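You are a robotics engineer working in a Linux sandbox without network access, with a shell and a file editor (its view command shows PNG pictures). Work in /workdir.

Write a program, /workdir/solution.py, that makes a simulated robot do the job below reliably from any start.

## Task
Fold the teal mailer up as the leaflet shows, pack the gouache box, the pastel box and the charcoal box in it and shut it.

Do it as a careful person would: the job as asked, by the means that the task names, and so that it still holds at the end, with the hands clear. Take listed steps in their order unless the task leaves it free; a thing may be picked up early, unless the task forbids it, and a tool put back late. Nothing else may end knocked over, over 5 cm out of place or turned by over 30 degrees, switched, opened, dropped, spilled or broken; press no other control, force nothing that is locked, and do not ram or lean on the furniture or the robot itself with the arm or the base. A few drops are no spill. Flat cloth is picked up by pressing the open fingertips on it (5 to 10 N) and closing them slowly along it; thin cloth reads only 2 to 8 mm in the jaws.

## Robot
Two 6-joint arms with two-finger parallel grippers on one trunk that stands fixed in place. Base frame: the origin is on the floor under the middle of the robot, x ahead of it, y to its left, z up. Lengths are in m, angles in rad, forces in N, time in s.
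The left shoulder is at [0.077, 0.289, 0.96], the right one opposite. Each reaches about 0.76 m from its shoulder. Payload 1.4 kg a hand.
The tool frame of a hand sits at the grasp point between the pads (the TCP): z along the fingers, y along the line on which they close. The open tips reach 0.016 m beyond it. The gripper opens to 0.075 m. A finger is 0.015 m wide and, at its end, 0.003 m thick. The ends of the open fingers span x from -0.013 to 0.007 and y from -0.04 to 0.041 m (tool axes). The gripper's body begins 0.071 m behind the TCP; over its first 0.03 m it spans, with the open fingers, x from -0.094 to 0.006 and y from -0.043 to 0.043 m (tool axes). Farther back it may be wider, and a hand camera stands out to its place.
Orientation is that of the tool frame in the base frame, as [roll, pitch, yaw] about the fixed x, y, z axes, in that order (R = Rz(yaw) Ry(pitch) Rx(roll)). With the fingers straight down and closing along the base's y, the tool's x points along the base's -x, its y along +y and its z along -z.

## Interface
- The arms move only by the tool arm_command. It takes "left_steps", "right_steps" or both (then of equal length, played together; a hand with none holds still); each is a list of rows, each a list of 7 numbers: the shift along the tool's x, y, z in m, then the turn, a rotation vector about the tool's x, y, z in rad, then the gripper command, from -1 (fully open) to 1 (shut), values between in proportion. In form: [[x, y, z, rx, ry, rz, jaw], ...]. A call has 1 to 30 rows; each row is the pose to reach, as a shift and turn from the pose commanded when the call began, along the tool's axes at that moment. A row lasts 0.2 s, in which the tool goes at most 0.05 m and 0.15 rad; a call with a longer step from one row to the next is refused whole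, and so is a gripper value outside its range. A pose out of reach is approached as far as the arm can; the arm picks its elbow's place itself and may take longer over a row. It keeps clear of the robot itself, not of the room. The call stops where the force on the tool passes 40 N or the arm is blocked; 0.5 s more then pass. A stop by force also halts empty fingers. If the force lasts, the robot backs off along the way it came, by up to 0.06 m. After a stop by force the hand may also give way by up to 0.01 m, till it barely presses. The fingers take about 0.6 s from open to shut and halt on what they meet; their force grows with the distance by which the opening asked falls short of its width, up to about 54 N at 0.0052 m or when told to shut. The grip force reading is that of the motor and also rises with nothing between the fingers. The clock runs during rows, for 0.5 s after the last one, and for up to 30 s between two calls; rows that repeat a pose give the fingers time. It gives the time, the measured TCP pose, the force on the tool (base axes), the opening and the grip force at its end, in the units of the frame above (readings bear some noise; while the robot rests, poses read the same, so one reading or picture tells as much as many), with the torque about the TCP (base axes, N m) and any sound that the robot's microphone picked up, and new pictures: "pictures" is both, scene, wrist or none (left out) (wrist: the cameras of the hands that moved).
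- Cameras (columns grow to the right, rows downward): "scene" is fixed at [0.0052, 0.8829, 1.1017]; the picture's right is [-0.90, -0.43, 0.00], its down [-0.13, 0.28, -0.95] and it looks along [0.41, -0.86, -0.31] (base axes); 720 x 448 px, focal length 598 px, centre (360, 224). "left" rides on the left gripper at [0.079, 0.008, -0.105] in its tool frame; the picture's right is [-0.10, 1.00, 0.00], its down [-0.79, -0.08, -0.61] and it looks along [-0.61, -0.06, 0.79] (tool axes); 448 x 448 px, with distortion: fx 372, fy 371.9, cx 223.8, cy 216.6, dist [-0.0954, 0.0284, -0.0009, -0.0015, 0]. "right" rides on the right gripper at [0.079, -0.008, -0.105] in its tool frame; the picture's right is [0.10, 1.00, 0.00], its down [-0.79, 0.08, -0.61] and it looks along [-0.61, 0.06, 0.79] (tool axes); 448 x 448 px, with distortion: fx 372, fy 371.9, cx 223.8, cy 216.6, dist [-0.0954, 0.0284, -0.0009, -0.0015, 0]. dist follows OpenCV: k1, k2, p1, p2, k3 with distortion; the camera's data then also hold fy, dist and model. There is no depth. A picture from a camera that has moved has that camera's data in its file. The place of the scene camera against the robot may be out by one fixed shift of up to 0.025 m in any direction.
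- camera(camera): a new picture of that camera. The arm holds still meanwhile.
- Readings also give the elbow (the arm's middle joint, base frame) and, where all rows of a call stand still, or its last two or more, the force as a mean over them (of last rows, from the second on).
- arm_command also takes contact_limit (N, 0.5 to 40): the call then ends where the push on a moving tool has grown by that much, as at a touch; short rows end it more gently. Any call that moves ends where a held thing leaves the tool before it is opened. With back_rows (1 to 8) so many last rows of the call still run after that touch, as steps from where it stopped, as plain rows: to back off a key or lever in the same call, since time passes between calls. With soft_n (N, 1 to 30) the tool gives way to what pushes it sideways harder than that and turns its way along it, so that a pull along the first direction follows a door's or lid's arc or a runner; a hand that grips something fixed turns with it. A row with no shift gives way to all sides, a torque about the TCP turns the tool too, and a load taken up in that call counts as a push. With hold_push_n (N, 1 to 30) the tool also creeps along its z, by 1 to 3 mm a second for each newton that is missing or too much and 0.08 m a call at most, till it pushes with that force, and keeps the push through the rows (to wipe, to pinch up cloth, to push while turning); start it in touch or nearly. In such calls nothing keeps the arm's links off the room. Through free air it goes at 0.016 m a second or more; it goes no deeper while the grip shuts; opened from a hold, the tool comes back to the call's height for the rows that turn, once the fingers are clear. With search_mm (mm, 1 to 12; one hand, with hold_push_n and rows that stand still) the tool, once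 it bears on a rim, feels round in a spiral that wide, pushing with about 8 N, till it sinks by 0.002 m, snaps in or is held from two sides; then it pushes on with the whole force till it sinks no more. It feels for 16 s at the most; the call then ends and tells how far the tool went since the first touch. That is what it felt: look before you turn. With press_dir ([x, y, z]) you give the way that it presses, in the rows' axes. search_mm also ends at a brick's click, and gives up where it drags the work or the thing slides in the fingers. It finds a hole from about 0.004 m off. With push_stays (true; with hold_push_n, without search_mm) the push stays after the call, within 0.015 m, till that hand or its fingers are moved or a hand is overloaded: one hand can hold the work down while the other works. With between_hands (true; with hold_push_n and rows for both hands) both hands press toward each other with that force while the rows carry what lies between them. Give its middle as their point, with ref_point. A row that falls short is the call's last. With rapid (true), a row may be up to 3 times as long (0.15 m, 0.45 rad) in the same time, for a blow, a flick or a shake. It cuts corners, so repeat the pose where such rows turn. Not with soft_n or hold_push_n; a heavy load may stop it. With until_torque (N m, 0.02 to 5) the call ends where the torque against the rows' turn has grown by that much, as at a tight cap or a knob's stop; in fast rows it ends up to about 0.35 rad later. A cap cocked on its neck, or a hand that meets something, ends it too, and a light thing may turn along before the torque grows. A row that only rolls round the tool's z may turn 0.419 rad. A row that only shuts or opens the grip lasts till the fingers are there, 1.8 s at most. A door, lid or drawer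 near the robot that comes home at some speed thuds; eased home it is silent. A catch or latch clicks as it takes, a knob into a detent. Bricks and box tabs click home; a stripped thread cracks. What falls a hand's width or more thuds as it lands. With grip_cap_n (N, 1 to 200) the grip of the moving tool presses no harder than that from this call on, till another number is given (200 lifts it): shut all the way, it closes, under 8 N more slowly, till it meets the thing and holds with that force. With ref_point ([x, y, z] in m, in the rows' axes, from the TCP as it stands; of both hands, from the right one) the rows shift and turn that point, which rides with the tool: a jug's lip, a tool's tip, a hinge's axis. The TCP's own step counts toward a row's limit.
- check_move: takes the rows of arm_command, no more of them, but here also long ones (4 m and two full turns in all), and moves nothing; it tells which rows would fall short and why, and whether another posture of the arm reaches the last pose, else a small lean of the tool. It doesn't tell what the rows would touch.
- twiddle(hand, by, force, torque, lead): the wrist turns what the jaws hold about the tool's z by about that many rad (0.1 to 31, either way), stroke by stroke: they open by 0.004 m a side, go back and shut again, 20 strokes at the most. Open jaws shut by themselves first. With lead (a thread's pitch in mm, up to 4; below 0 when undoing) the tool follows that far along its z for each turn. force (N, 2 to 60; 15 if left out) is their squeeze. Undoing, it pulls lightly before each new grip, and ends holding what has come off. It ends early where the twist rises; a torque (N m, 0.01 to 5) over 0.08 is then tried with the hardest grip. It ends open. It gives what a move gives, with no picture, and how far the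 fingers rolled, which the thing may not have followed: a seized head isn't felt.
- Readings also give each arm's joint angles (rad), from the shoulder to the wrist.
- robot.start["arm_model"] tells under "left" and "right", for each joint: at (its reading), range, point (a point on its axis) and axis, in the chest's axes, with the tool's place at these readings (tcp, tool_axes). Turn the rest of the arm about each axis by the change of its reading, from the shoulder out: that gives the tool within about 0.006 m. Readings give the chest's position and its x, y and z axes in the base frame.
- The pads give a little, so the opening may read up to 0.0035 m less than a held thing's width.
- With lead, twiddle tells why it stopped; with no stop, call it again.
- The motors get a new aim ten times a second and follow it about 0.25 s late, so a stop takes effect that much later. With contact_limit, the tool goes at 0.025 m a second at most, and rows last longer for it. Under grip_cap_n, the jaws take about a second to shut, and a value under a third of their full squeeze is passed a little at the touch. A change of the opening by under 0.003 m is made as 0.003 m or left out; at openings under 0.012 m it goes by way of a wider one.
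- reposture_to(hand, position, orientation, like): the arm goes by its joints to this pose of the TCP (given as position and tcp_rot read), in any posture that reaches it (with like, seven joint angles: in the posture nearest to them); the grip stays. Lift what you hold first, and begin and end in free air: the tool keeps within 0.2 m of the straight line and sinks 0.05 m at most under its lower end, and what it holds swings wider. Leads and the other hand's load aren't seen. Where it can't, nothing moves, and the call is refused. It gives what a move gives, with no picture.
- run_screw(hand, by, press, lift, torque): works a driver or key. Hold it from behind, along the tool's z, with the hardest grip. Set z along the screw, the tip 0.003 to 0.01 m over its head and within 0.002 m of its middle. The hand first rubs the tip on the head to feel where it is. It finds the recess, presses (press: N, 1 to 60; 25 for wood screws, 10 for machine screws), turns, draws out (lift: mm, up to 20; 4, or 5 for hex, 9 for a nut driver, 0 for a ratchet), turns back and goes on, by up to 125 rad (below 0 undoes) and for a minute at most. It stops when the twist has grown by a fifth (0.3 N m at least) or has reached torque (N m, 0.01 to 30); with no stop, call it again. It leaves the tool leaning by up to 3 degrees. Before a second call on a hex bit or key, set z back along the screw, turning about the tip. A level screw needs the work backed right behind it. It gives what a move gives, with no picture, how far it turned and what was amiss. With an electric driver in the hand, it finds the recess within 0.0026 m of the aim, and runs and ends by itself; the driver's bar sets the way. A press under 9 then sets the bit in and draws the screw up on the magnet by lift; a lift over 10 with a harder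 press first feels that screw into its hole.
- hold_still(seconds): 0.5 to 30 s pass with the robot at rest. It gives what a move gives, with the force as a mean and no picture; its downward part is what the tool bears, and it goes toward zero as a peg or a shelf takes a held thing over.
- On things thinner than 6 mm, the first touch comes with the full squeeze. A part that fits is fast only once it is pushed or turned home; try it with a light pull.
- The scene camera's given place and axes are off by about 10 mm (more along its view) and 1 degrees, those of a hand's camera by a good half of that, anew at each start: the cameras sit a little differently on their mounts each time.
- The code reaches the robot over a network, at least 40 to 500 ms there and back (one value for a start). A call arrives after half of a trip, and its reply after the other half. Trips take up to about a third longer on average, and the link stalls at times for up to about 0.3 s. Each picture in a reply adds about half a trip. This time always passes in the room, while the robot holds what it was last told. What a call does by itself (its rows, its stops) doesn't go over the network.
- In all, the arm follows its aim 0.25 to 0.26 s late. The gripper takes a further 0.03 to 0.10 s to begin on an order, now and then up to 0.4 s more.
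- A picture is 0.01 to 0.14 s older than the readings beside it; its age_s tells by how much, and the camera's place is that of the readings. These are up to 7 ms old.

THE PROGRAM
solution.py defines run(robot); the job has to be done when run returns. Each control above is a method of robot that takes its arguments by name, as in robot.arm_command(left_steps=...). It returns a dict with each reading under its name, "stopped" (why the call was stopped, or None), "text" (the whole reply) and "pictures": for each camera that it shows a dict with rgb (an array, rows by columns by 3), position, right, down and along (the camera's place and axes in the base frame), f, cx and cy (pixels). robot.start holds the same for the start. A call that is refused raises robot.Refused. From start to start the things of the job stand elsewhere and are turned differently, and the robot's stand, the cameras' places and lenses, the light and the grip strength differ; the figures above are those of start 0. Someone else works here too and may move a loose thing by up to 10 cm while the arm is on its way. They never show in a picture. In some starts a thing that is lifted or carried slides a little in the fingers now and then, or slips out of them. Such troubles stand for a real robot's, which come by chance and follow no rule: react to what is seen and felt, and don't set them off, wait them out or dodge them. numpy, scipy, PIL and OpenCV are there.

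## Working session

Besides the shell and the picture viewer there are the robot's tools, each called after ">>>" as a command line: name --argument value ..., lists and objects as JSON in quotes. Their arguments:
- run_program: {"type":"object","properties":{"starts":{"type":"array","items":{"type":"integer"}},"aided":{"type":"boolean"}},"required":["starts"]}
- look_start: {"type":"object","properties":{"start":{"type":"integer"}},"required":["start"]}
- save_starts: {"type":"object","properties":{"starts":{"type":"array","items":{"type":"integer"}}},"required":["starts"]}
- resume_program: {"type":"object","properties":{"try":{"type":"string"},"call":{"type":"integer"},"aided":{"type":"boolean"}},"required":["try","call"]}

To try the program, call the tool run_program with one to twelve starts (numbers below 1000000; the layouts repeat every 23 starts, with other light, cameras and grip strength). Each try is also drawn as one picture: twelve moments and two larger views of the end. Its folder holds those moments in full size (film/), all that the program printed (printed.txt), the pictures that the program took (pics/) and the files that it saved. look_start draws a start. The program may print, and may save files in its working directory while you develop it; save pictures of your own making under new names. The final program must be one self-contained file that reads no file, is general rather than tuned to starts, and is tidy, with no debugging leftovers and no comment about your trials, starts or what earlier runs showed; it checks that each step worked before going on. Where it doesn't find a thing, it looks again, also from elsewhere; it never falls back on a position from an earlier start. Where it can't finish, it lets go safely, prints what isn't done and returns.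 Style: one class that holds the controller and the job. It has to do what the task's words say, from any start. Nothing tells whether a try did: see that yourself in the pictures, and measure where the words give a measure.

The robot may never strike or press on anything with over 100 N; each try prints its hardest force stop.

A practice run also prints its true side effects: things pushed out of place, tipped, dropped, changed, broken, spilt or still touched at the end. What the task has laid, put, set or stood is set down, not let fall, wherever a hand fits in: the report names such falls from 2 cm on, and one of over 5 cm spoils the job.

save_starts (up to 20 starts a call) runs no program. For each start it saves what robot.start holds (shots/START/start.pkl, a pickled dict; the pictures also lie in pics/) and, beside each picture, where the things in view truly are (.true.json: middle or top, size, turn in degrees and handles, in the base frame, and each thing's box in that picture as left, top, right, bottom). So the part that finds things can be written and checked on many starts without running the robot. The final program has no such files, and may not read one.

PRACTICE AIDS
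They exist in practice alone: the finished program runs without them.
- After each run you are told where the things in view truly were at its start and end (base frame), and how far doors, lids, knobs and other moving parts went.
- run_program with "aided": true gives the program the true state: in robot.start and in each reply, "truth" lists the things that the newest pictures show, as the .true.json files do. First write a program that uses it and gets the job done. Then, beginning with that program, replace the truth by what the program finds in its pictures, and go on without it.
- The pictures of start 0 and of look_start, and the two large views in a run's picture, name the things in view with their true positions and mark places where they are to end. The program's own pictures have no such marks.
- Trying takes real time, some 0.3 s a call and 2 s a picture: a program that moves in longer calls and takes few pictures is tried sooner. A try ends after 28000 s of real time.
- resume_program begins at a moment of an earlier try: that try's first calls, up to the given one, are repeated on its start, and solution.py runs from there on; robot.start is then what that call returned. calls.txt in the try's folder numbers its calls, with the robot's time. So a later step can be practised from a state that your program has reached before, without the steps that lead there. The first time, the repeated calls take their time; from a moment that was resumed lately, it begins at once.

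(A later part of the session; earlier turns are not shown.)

```bash
cd /workdir && ls -la . src dev tools && cat mk && wc -l src/* dev/ctl.py dev/keys.py dev/ops.py dev/plan.py dev/push.py
```

```text
.:
total 108
drwxr-xr-x 12 agent agent  4096 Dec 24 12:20 .
drwxr-xr-x 22 root  root   4096 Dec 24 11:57 ..
drwxr-xr-x  2 agent agent  4096 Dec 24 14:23 __pycache__
drwxr-xr-x  2 agent agent  4096 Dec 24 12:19 ck
drwxr-xr-x  2 agent agent  4096 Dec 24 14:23 dev
-rwxr-xr-x  1 agent agent   558 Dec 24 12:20 mk
drwxr-xr-x  2 agent agent  4096 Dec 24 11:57 pics
drwxr-xr-x 45 agent agent  4096 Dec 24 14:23 runs
drwxr-xr-x 25 agent agent  4096 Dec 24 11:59 shots
-rw-r--r--  1 agent agent 47502 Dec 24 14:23 solution.py
drwxr-xr-x  2 agent agent  4096 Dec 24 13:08 src
drwxr-xr-x  3 agent agent  4096 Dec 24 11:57 start0
drwxr-xr-x  2 agent agent  4096 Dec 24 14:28 tools
drwxr-xr-x  2 agent agent  4096 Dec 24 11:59 view

dev:
total 184
drwxr-xr-x  2 agent agent  4096 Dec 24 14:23 .
drwxr-xr-x 12 agent agent  4096 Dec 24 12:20 ..
-rw-r--r--  1 agent agent  1695 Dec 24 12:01 base0.py
-rw-r--r--  1 agent agent  4267 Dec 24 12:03 base1.py
-rw-r--r--  1 agent agent 11825 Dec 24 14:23 ctl.py
-rw-r--r--  1 agent agent  1435 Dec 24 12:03 e1.py
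-rw-r--r--  1 agent agent  1127 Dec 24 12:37 e10.py
-rw-r--r--  1 agent agent  1523 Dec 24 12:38 e11.py
-rw-r--r--  1 agent agent  1152 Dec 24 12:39 e12.py
-rw-r--r--  1 agent agent  1200 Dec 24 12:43 e13.py
-rw-r--r--  1 agent agent   966 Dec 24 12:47 e14.py
-rw-r--r--  1 agent agent  1326 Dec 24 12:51 e15.py
-rw-r--r--  1 agent agent   708 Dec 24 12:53 e16.py
-rw-r--r--  1 agent agent  1580 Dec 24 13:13 e17.py
-rw-r--r--  1 agent agent  1894 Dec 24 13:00 e18.py
-rw-r--r--  1 agent agent  1309 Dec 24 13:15 e19.py
-rw-r--r--  1 agent agent   641 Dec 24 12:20 e2.py
-rw-r--r--  1 agent agent  1680 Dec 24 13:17 e20.py
-rw-r--r--  1 agent agent  1353 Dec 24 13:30 e21.py
-rw-r--r--  1 agent agent  2354 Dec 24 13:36 e22.py
-rw-r--r--  1 agent agent  1503 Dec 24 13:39 e23.py
-rw-r--r--  1 agent agent  1888 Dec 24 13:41 e24.py
-rw-r--r--  1 agent agent   328 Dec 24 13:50 e25.py
-rw-r--r--  1 agent agent   166 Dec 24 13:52 e26.py
-rw-r--r--  1 agent agent   400 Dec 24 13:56 e27.py
-rw-r--r--  1 agent agent   567 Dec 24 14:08 e28.py
-rw-r--r--  1 agent agent   388 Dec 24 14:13 e29.py
-rw-r--r--  1 agent agent   904 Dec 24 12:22 e3.py
-rw-r--r--  1 agent agent   916 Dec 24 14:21 e30.py
-rw-r--r--  1 agent agent   559 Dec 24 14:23 e31.py
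-rw-r--r--  1 agent agent  1126 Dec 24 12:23 e4.py
-rw-r--r--  1 agent agent  1083 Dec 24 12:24 e5.py
-rw-r--r--  1 agent agent  1178 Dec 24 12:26 e6.py
-rw-r--r--  1 agent agent  1084 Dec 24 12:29 e7.py
-rw-r--r--  1 agent agent  1201 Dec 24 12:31 e8.py
-rw-r--r--  1 agent agent  1362 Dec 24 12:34 e9.py
-rw-r--r--  1 agent agent  4114 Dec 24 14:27 keys.py
-rw-r--r--  1 agent agent  2586 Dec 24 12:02 kin.py
-rw-r--r--  1 agent agent  5384 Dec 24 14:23 ops.py
-rw-r--r--  1 agent agent  3397 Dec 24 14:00 plan.py
-rw-r--r--  1 agent agent  3914 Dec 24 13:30 push.py

src:
total 44
drwxr-xr-x  2 agent agent 4096 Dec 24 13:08 .
drwxr-xr-x 12 agent agent 4096 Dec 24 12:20 ..
-rw-r--r--  1 agent agent 1060 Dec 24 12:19 00_head.py
-rw-r--r--  1 agent agent 5753 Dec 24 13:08 10_arm.py
-rw-r--r--  1 agent agent 4617 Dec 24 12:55 20_card.py
-rw-r--r--  1 agent agent 4534 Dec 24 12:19 30_view.py
-rw-r--r--  1 agent agent 7271 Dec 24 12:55 40_belief.py

tools:
total 144
drwxr-xr-x  2 agent agent 4096 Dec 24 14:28 .
drwxr-xr-x 12 agent agent 4096 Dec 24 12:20 ..
-rw-r--r--  1 agent agent 1180 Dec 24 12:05 c1.py
-rw-r--r--  1 agent agent 2593 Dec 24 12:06 c2.py
-rw-r--r--  1 agent agent 3172 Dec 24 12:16 c3.py
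-rw-r--r--  1 agent agent  665 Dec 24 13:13 d1.py
-rw-r--r--  1 agent agent 1410 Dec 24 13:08 d2.py
-rw-r--r--  1 agent agent 1593 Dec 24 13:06 d3.py
-rw-r--r--  1 agent agent  913 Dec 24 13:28 d4.py
-rw-r--r--  1 agent agent  520 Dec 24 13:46 d5.py
-rw-r--r--  1 agent agent 1576 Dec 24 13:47 d6.py
-rw-r--r--  1 agent agent  687 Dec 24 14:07 d7.py
-rw-r--r--  1 agent agent  700 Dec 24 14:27 d8.py
-rw-r--r--  1 agent agent 1167 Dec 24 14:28 d9.py
-rw-r--r--  1 agent agent 2774 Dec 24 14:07 des2.py
-rw-r--r--  1 agent agent 3996 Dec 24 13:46 design.py
-rw-r--r--  1 agent agent  736 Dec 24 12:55 draw.py
-rw-r--r--  1 agent agent 3207 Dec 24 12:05 flat.py
-rw-r--r--  1 agent agent  940 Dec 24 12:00 geo0.py
-rw-r--r--  1 agent agent 1283 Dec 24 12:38 hand1.py
-rw-r--r--  1 agent agent 1243 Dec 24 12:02 k0.py
-rw-r--r--  1 agent agent  693 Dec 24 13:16 kp.py
-rw-r--r--  1 agent agent 1578 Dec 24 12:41 lay.py
-rw-r--r--  1 agent agent  460 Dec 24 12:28 lg.py
-rw-r--r--  1 agent agent  706 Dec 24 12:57 lg2.py
-rw-r--r--  1 agent agent  753 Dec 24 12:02 lib.py
-rw-r--r--  1 agent agent  407 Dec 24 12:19 lib2.py
-rw-r--r--  1 agent agent  820 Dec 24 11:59 mont.py
-rw-r--r--  1 agent agent  905 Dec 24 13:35 pics.py
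-rw-r--r--  1 agent agent  970 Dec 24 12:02 r0.py
-rw-r--r--  1 agent agent 1191 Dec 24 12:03 r1.py
-rw-r--r--  1 agent agent 1326 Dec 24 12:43 reach1.py
-rw-r--r--  1 agent agent 1575 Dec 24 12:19 t1.py
-rw-r--r--  1 agent agent  974 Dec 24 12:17 tips.py
-rw-r--r--  1 agent agent 1537 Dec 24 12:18 tips2.py
-rw-r--r--  1 agent agent 1227 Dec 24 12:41 top.py
#!/bin/bash
# ./mk dev/exp.py : builds an experiment solution.py
cd /workdir
{ cat src/[0-4]*.py; echo "import pickle, traceback, sys; np.set_printoptions(precision=3, suppress=True, linewidth=200)"; cat dev/ctl.py "$@"; cat <<'F'

class _U(pickle.Unpickler):
    def find_class(self, m, n): return globals()[n] if n in ('Belief','View') else super().find_class(m, n)
def run(robot):
    c = Ctl(robot)
    try: exp(c)
    except Exception: c.say(traceback.format_exc()[-900:]); print('EXC')
    c.save()
F
} > solution.py; python3 -m py_compile solution.py
   50 src/00_head.py
  110 src/10_arm.py
   97 src/20_card.py
   82 src/30_view.py
  143 src/40_belief.py
  220 dev/ctl.py
   55 dev/keys.py
   75 dev/ops.py
   51 dev/plan.py
   63 dev/push.py
  946 total
```

```bash
cd /workdir && cat src/00_head.py src/10_arm.py src/20_card.py
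```

```text
"""Folds the teal mailer, packs the three boxes in it and shuts it.

Lengths are in metres and angles in radians, unless a name or a comment says otherwise.
"""
import math

import cv2
import numpy as np
from scipy.spatial.transform import Rotation

MM, DEG = 0.001, math.pi / 180
TABLE_Z = 0.74
HANDS = ("left", "right")
OTHER = {"left": "right", "right": "left"}
SIDE = {"left": 1.0, "right": -1.0}
UP = np.array([0.0, 0.0, 1.0])


def Rx(a):
    c, s = math.cos(a), math.sin(a)
    return np.array([[1, 0, 0], [0, c, -s], [0, s, c]])


def Ry(a):
    c, s = math.cos(a), math.sin(a)
    return np.array([[c, 0, s], [0, 1, 0], [-s, 0, c]])


def Rz(a):
    c, s = math.cos(a), math.sin(a)
    return np.array([[c, -s, 0], [s, c, 0], [0, 0, 1]])


def turn(vector):
    return cv2.Rodrigues(np.asarray(vector, float))[0]


def turn_vector(R):
    return Rotation.from_matrix(R).as_rotvec()


def unit(v):
    v = np.asarray(v, float)
    return v / np.linalg.norm(v, axis=-1, keepdims=True)


def wrap(a):
    return (a + math.pi) % (2 * math.pi) - math.pi


# ---------------------------------------------------------------- the arms

DOWN = np.diag([-1.0, 1.0, -1.0])
SHOULDER_Z, BASE_X, BASE_Y, SHOULDER_OUT = 0.96, 0.06, 0.3, 0.02
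UPPER, FORE, FORE_UP, WRIST, HAND, CRANK = 0.264, 0.245, 0.06, 0.074, 0.1662, 0.044
Q_LOW = np.array([-2.58, -1.536, -1.536, -3.107, -1.536, -2.059])
Q_HIGH = np.array([2.58, 2.059, 1.483, -0.035, 1.536, 2.059])
OPENING = 0.075
TIP = np.array([0.006, 0.0, 0.0155])  # the end of the shut fingers, in tool axes
LINKS = ((SHOULDER_OUT, 0, 0), (0, 0, UPPER), (FORE, 0, FORE_UP), (0, 0, -WRIST), (0, 0, 0), (-CRANK, 0, -HAND))


def about(axis, angle):
    """Rotation matrices about the x, y or z axis (0, 1, 2), for an array of angles."""
    R = np.zeros(np.shape(angle) + (3, 3))
    i, j = (axis + 1) % 3, (axis + 2) % 3
    R[..., axis, axis], R[..., i, i], R[..., j, i] = 1, np.cos(angle), np.sin(angle)
    R[..., j, j], R[..., i, j] = R[..., i, i], -R[..., j, i]
    return R


def chain(hand, q):
    """Points on the six joint axes, the axes, and the tool's place and axes."""
    p, R = np.zeros(q.shape[:-1] + (3,)) + (BASE_X, SIDE[hand] * BASE_Y, SHOULDER_Z), np.eye(3)
    points, axes = [], []
    for k, axis in enumerate((2, 1, 1, 1, 0, 2)):
        R = R @ about(axis, q[..., k])
        points.append(p)
        axes.append(R[..., axis])
        p = p + R @ LINKS[k]
    return np.stack(points, -2), np.stack(axes, -2), p, R @ DOWN


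def solve_arm(hand, p, R):
    """Joint angles for tool poses, and the least room that is left in their ranges."""
    w = p - CRANK * R[..., 0] - HAND * R[..., 2] - (BASE_X, SIDE[hand] * BASE_Y, SHOULDER_Z)
    q0 = np.arctan2(w[..., 1], w[..., 0])
    M = about(2, -q0) @ R @ DOWN
    pitch = np.arctan2(M[..., 0, 2], M[..., 2, 2])
    x = np.hypot(w[..., 0], w[..., 1]) - SHOULDER_OUT + WRIST * np.sin(pitch)
    z = w[..., 2] + WRIST * np.cos(pitch)
    fore, d = math.hypot(FORE, FORE_UP), np.hypot(x, z)
    bend = np.arccos(np.clip((d * d - UPPER ** 2 - fore ** 2) / (2 * UPPER * fore), -1, 1))
    q1 = np.arctan2(x, z) - np.arctan2(fore * np.sin(bend), UPPER + fore * np.cos(bend))
    q2 = bend - math.atan2(FORE, FORE_UP)
    q = np.stack([q0, q1, q2, pitch - q1 - q2, np.arcsin(np.clip(-M[..., 1, 2], -1, 1)),
                  np.arctan2(M[..., 1, 0], M[..., 1, 1])], -1)
    return q, np.minimum(np.minimum(q - Q_LOW, Q_HIGH - q).min(-1), (UPPER + fore - d) * 10)


def hand_axes(heading, lean=0.0, roll=0.0):
    """Fingers down, the hand's bulk toward `heading`; then tips leaning toward it, and toward its left (degrees)."""
    return about(2, np.radians(heading)) @ about(1, -np.radians(lean)) @ about(0, np.radians(roll)) @ DOWN


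def hand_balls():
    """Balls that fill a shut hand (tool axes), their radii, and the side to which each moves as it opens."""
    balls = []
    for z, thick, heel, count in ((14.5, 3, -6, 3), (8, 4, -11, 4), (0, 5, -17, 5), (-10, 7.5, -25, 5), (-20, 10, -32, 5),
                                  (-32, 15, -43, 4), (-45, 21, -58, 4), (-60, 27, -82, 5)):
        balls += [(x, s * thick / 2, z, thick / 2, s) for x in np.linspace(heel, 7 - thick / 2, count) for s in (-1, 1)]
    balls += [(x, y, -75, 11, 0) for x in (-80, -56, -32, -7) for y in (-34, -12, 12, 34)]
    balls += [(-44, 0, z, 31, 0) for z in (-108, -136, -165)]
    balls += [(5, 0, -100, 11, 0), (28, 0, -106, 9, 0), (50, 0, -110, 9, 0), (76, 0, -110, 21, 0)]
    balls = np.array(balls)
    return balls[:, :3] * MM, balls[:, 3] * MM, balls[:, 4:] * (0, 0.5, 0)


BALLS, BALL_RADII, BALL_TRAVEL = hand_balls()
ARM_BALLS = ((4, 5, 0, 0.033), (3, 4, 0, 0.037), (3, 4, 0.5, 0.037), (2, 3, 0.8, 0.042), (2, 3, 0.6, 0.045),
             (2, 3, 0.4, 0.05), (2, 3, 0.2, 0.05), (2, 3, 0, 0.05))  # between which joints, how far along, radius
BODY_RADII = np.r_[BALL_RADII, 0.031, 0.031, [ball[3] for ball in ARM_BALLS]]


def body_balls(hand, q, opening):
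    """Centres of the balls that fill a hand, its wrist and its forearm."""
    points, axes, p, R = chain(hand, q)
    local = BALLS + BALL_TRAVEL * np.asarray(opening)[..., None, None]
    arm = [points[..., 4, :] + out * axes[..., 4, :] for out in (0.04, 0.07)]
    arm += [points[..., a, :] * (1 - share) + points[..., b, :] * share for a, b, share, _ in ARM_BALLS]
    return np.concatenate([p[..., None, :] + local @ np.swapaxes(R, -1, -2), np.stack(arm, -2)], -2)


def cross_matrix(v):
    return np.array([[0, -v[2], v[1]], [v[2], 0, -v[0]], [-v[1], v[0], 0]])


# What makes a hand lie off its reading: joint offsets, sag under gravity, a shift, a lean, a slow
# warp over the table, and the camera's seat on the hand (turn, shift). Expected values and spreads.
ERROR_MEAN = np.r_[np.zeros(6), [0, 2e-3, 3e-3, 12e-3, 12e-3, 0.1], np.zeros(21)]
ERROR_SPREAD = np.r_[[0.012, 0.02, 0.02, 0.07, 0.012, 0.018], [1e-6, 2e-3, 2e-3, 0.012, 0.012, 0.08],
                     [0.012] * 3, [0.012] * 3, [0.012] * 9, [0.009] * 3, [0.005] * 3]
N_ERROR = len(ERROR_MEAN)


def error_terms(hand, p, R):
    """Matrix from an arm's error terms to the turn and shift of its tool, for a pose as it is read."""
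    points, axes, _, _ = chain(hand, solve_arm(hand, p, R)[0])
    centres = np.vstack([points[0], (points[1:5] + points[2:]) / 2, p - R @ (0.04, 0, 0.11)])
    weights = -9.81 * np.array([0, 1.2, 0.9, 0.4, 0.35, 0.7])
    moment = np.cumsum((centres * weights[:, None])[::-1], 0)[::-1] - points * np.cumsum(weights[::-1])[::-1, None]
    torque = axes[:, 0] * moment[:, 1] - axes[:, 1] * moment[:, 0]
    F = np.zeros((6, N_ERROR))
    F[:3, :6], F[3:, :6] = axes.T, np.cross(axes, p - points).T
    F[:, 6:12] = F[:, :6] * torque
    F[3:, 12:15] = F[:3, 15:18] = np.eye(3)
    F[3:, 18:27] = np.kron(np.eye(3), p - (0.38, 0.05, 0.78))
    return F


# ---------------------------------------------------------------- the mailer
# The mailer's own axes: u along its length, v from the front wall to the lid, z up from the table.
# Its panels are given as they lie in the flat blank, in mm; the right half is mirrored for the left.

CARD = 3 * MM


def blank_panels():
    """Name -> (parent, point on the crease, crease axis, outline, which outline edges are cut)."""
    def whole(half):
        return half + [(-u, v) for u, v in half[::-1]]

    panels = {
        "base": (None, (0, 0), (1, 0), whole([(98.4, -59), (98.4, 59)]), ""),
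        "front": ("base", (0, -59), (-1, 0),
                  whole([(3, -114.9), (8, -118), (11, -125.5), (95, -125.5), (95, -59)]), "ccc...ccc."),
        "back": ("base", (0, 59), (1, 0), whole([(95, 59), (95, 126)]), ""),
        "lid": ("back", (0, 126), (1, 0), whole([(87, 126), (87, 241)]), ""),
        "tuck": ("lid", (0, 241), (1, 0),
                 whole([(82, 241), (82, 280), (80.5, 288), (76, 294.5), (69.5, 299), (62, 300.5)]), "c" * 11),
    }
    ear = [(95, 62), (146, 62), (149, 65), (149, 107.5), (123.5, 121.8), (95, 123.8)]
    sides = {
        "outer": ("base", 98.4, [(98.4, -60), (165.4, -60), (165.4, 60), (98.4, 60)], "c.c."),
        "top": ("outer", 165.4, [(165.4, -55.5), (172, -55.5), (172, 55.5), (165.4, 55.5)], "c.c."),
        "inner": ("top", 172, [(172, -55.5), (236.5, -53.5), (236.5, -43), (236.5, -18), (236.5, 18), (236.5, 43),
                               (236.5, 53.5), (172, 55.5)], "cc.c.cc."),
        "front ear": ("front", 95, [(u, -v) for u, v in ear[::-1]], "ccccc."),
        "back ear": ("back", 95, ear, "ccccc."),
        "wing": ("lid", 87, [(87, 128), (100, 130.5), (110, 135), (120, 143), (130, 155), (144, 176), (144, 213),
                             (87, 233)], "ccccccc."),
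    }
    for side, s in (("left", -1), ("right", 1)):
        for name, (parent, u, outline, cut) in sides.items():
            parent = parent if parent in panels else f"{side} {parent}"
            if s < 0:
                outline, cut = [(-a, b) for a, b in outline[::-1]], cut[-2::-1] + cut[-1]
            panels[f"{side} {name}"] = (parent, (s * u, 0), (0, -s), outline, cut)
    return {name: (parent, np.array([*at, 1.5]) * MM, np.array([*axis, 0.0]), np.array(outline) * MM, cut)
            for name, (parent, at, axis, outline, cut) in panels.items()}


PANELS = blank_panels()
CREASES = [name for name in PANELS if name != "base"]
SLOTS = [np.array([(94, 19), (89.3, 19), (89.3, 43), (94, 43)])[::su * sv] * (su * MM, sv * MM)
         for su in (1, -1) for sv in (1, -1)]


def panel_frames(angles):
    """Where the points of the flat blank go at these crease angles: name -> (R, shift)."""
    frames = {"base": (np.eye(3), np.zeros(3))}
    for name in CREASES:
        parent, at, axis, _, _ = PANELS[name]
        R, t = frames[parent]
        Q = turn(axis * angles.get(name, 0.0))
        frames[name] = (R @ Q, t + R @ (at - Q @ at))
    return frames


def cut_edge_samples(step=4 * MM):
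    """Points along the cut edges with their outward normals, and the panel that each belongs to."""
    edges = [(name, outline[i], outline[(i + 1) % len(outline)])
             for name, (_, _, _, outline, cut) in PANELS.items() for i, c in enumerate(cut) if c == "c"]
    edges += [("base", slot[i], slot[(i + 1) % 4]) for slot in SLOTS for i in (1, 3)]
    points, normals, owners = [], [], []
    for name, a, b in edges:
        count, along = max(1, int(np.linalg.norm(b - a) / step)), unit(b - a)
        for k in range(count):
            points.append([*(a + (b - a) * (k + 0.5) / count), CARD / 2])
            normals.append([along[1], -along[0], 0.0])
            owners.append(name)
    return np.array(points), np.array(normals), np.array(owners)


EDGE_POINTS, EDGE_NORMALS, EDGE_OWNERS = cut_edge_samples()




def convex(outline):
    return cv2.convexHull(outline.astype(np.float32))[:, 0].astype(float)


def borders(polygon):
    """Outward normals and offsets of the sides of a convex polygon."""
    normals = unit((np.roll(polygon, -1, 0) - polygon)[:, ::-1] * (1, -1))
    return normals, (normals * polygon).sum(1)


BORDERS = {name: borders(convex(panel[3])) for name, panel in PANELS.items()}


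def panel_gap(name, points):
    """How far points, given in a panel's flat axes, are from it."""
    normals, offsets = BORDERS[name]
    beside, off = (points[..., :2] @ normals.T - offsets).max(-1), np.abs(points[..., 2] - CARD / 2) - CARD / 2
    return np.hypot(np.maximum(beside, 0), np.maximum(off, 0)) + np.minimum(np.maximum(beside, off), 0)
```

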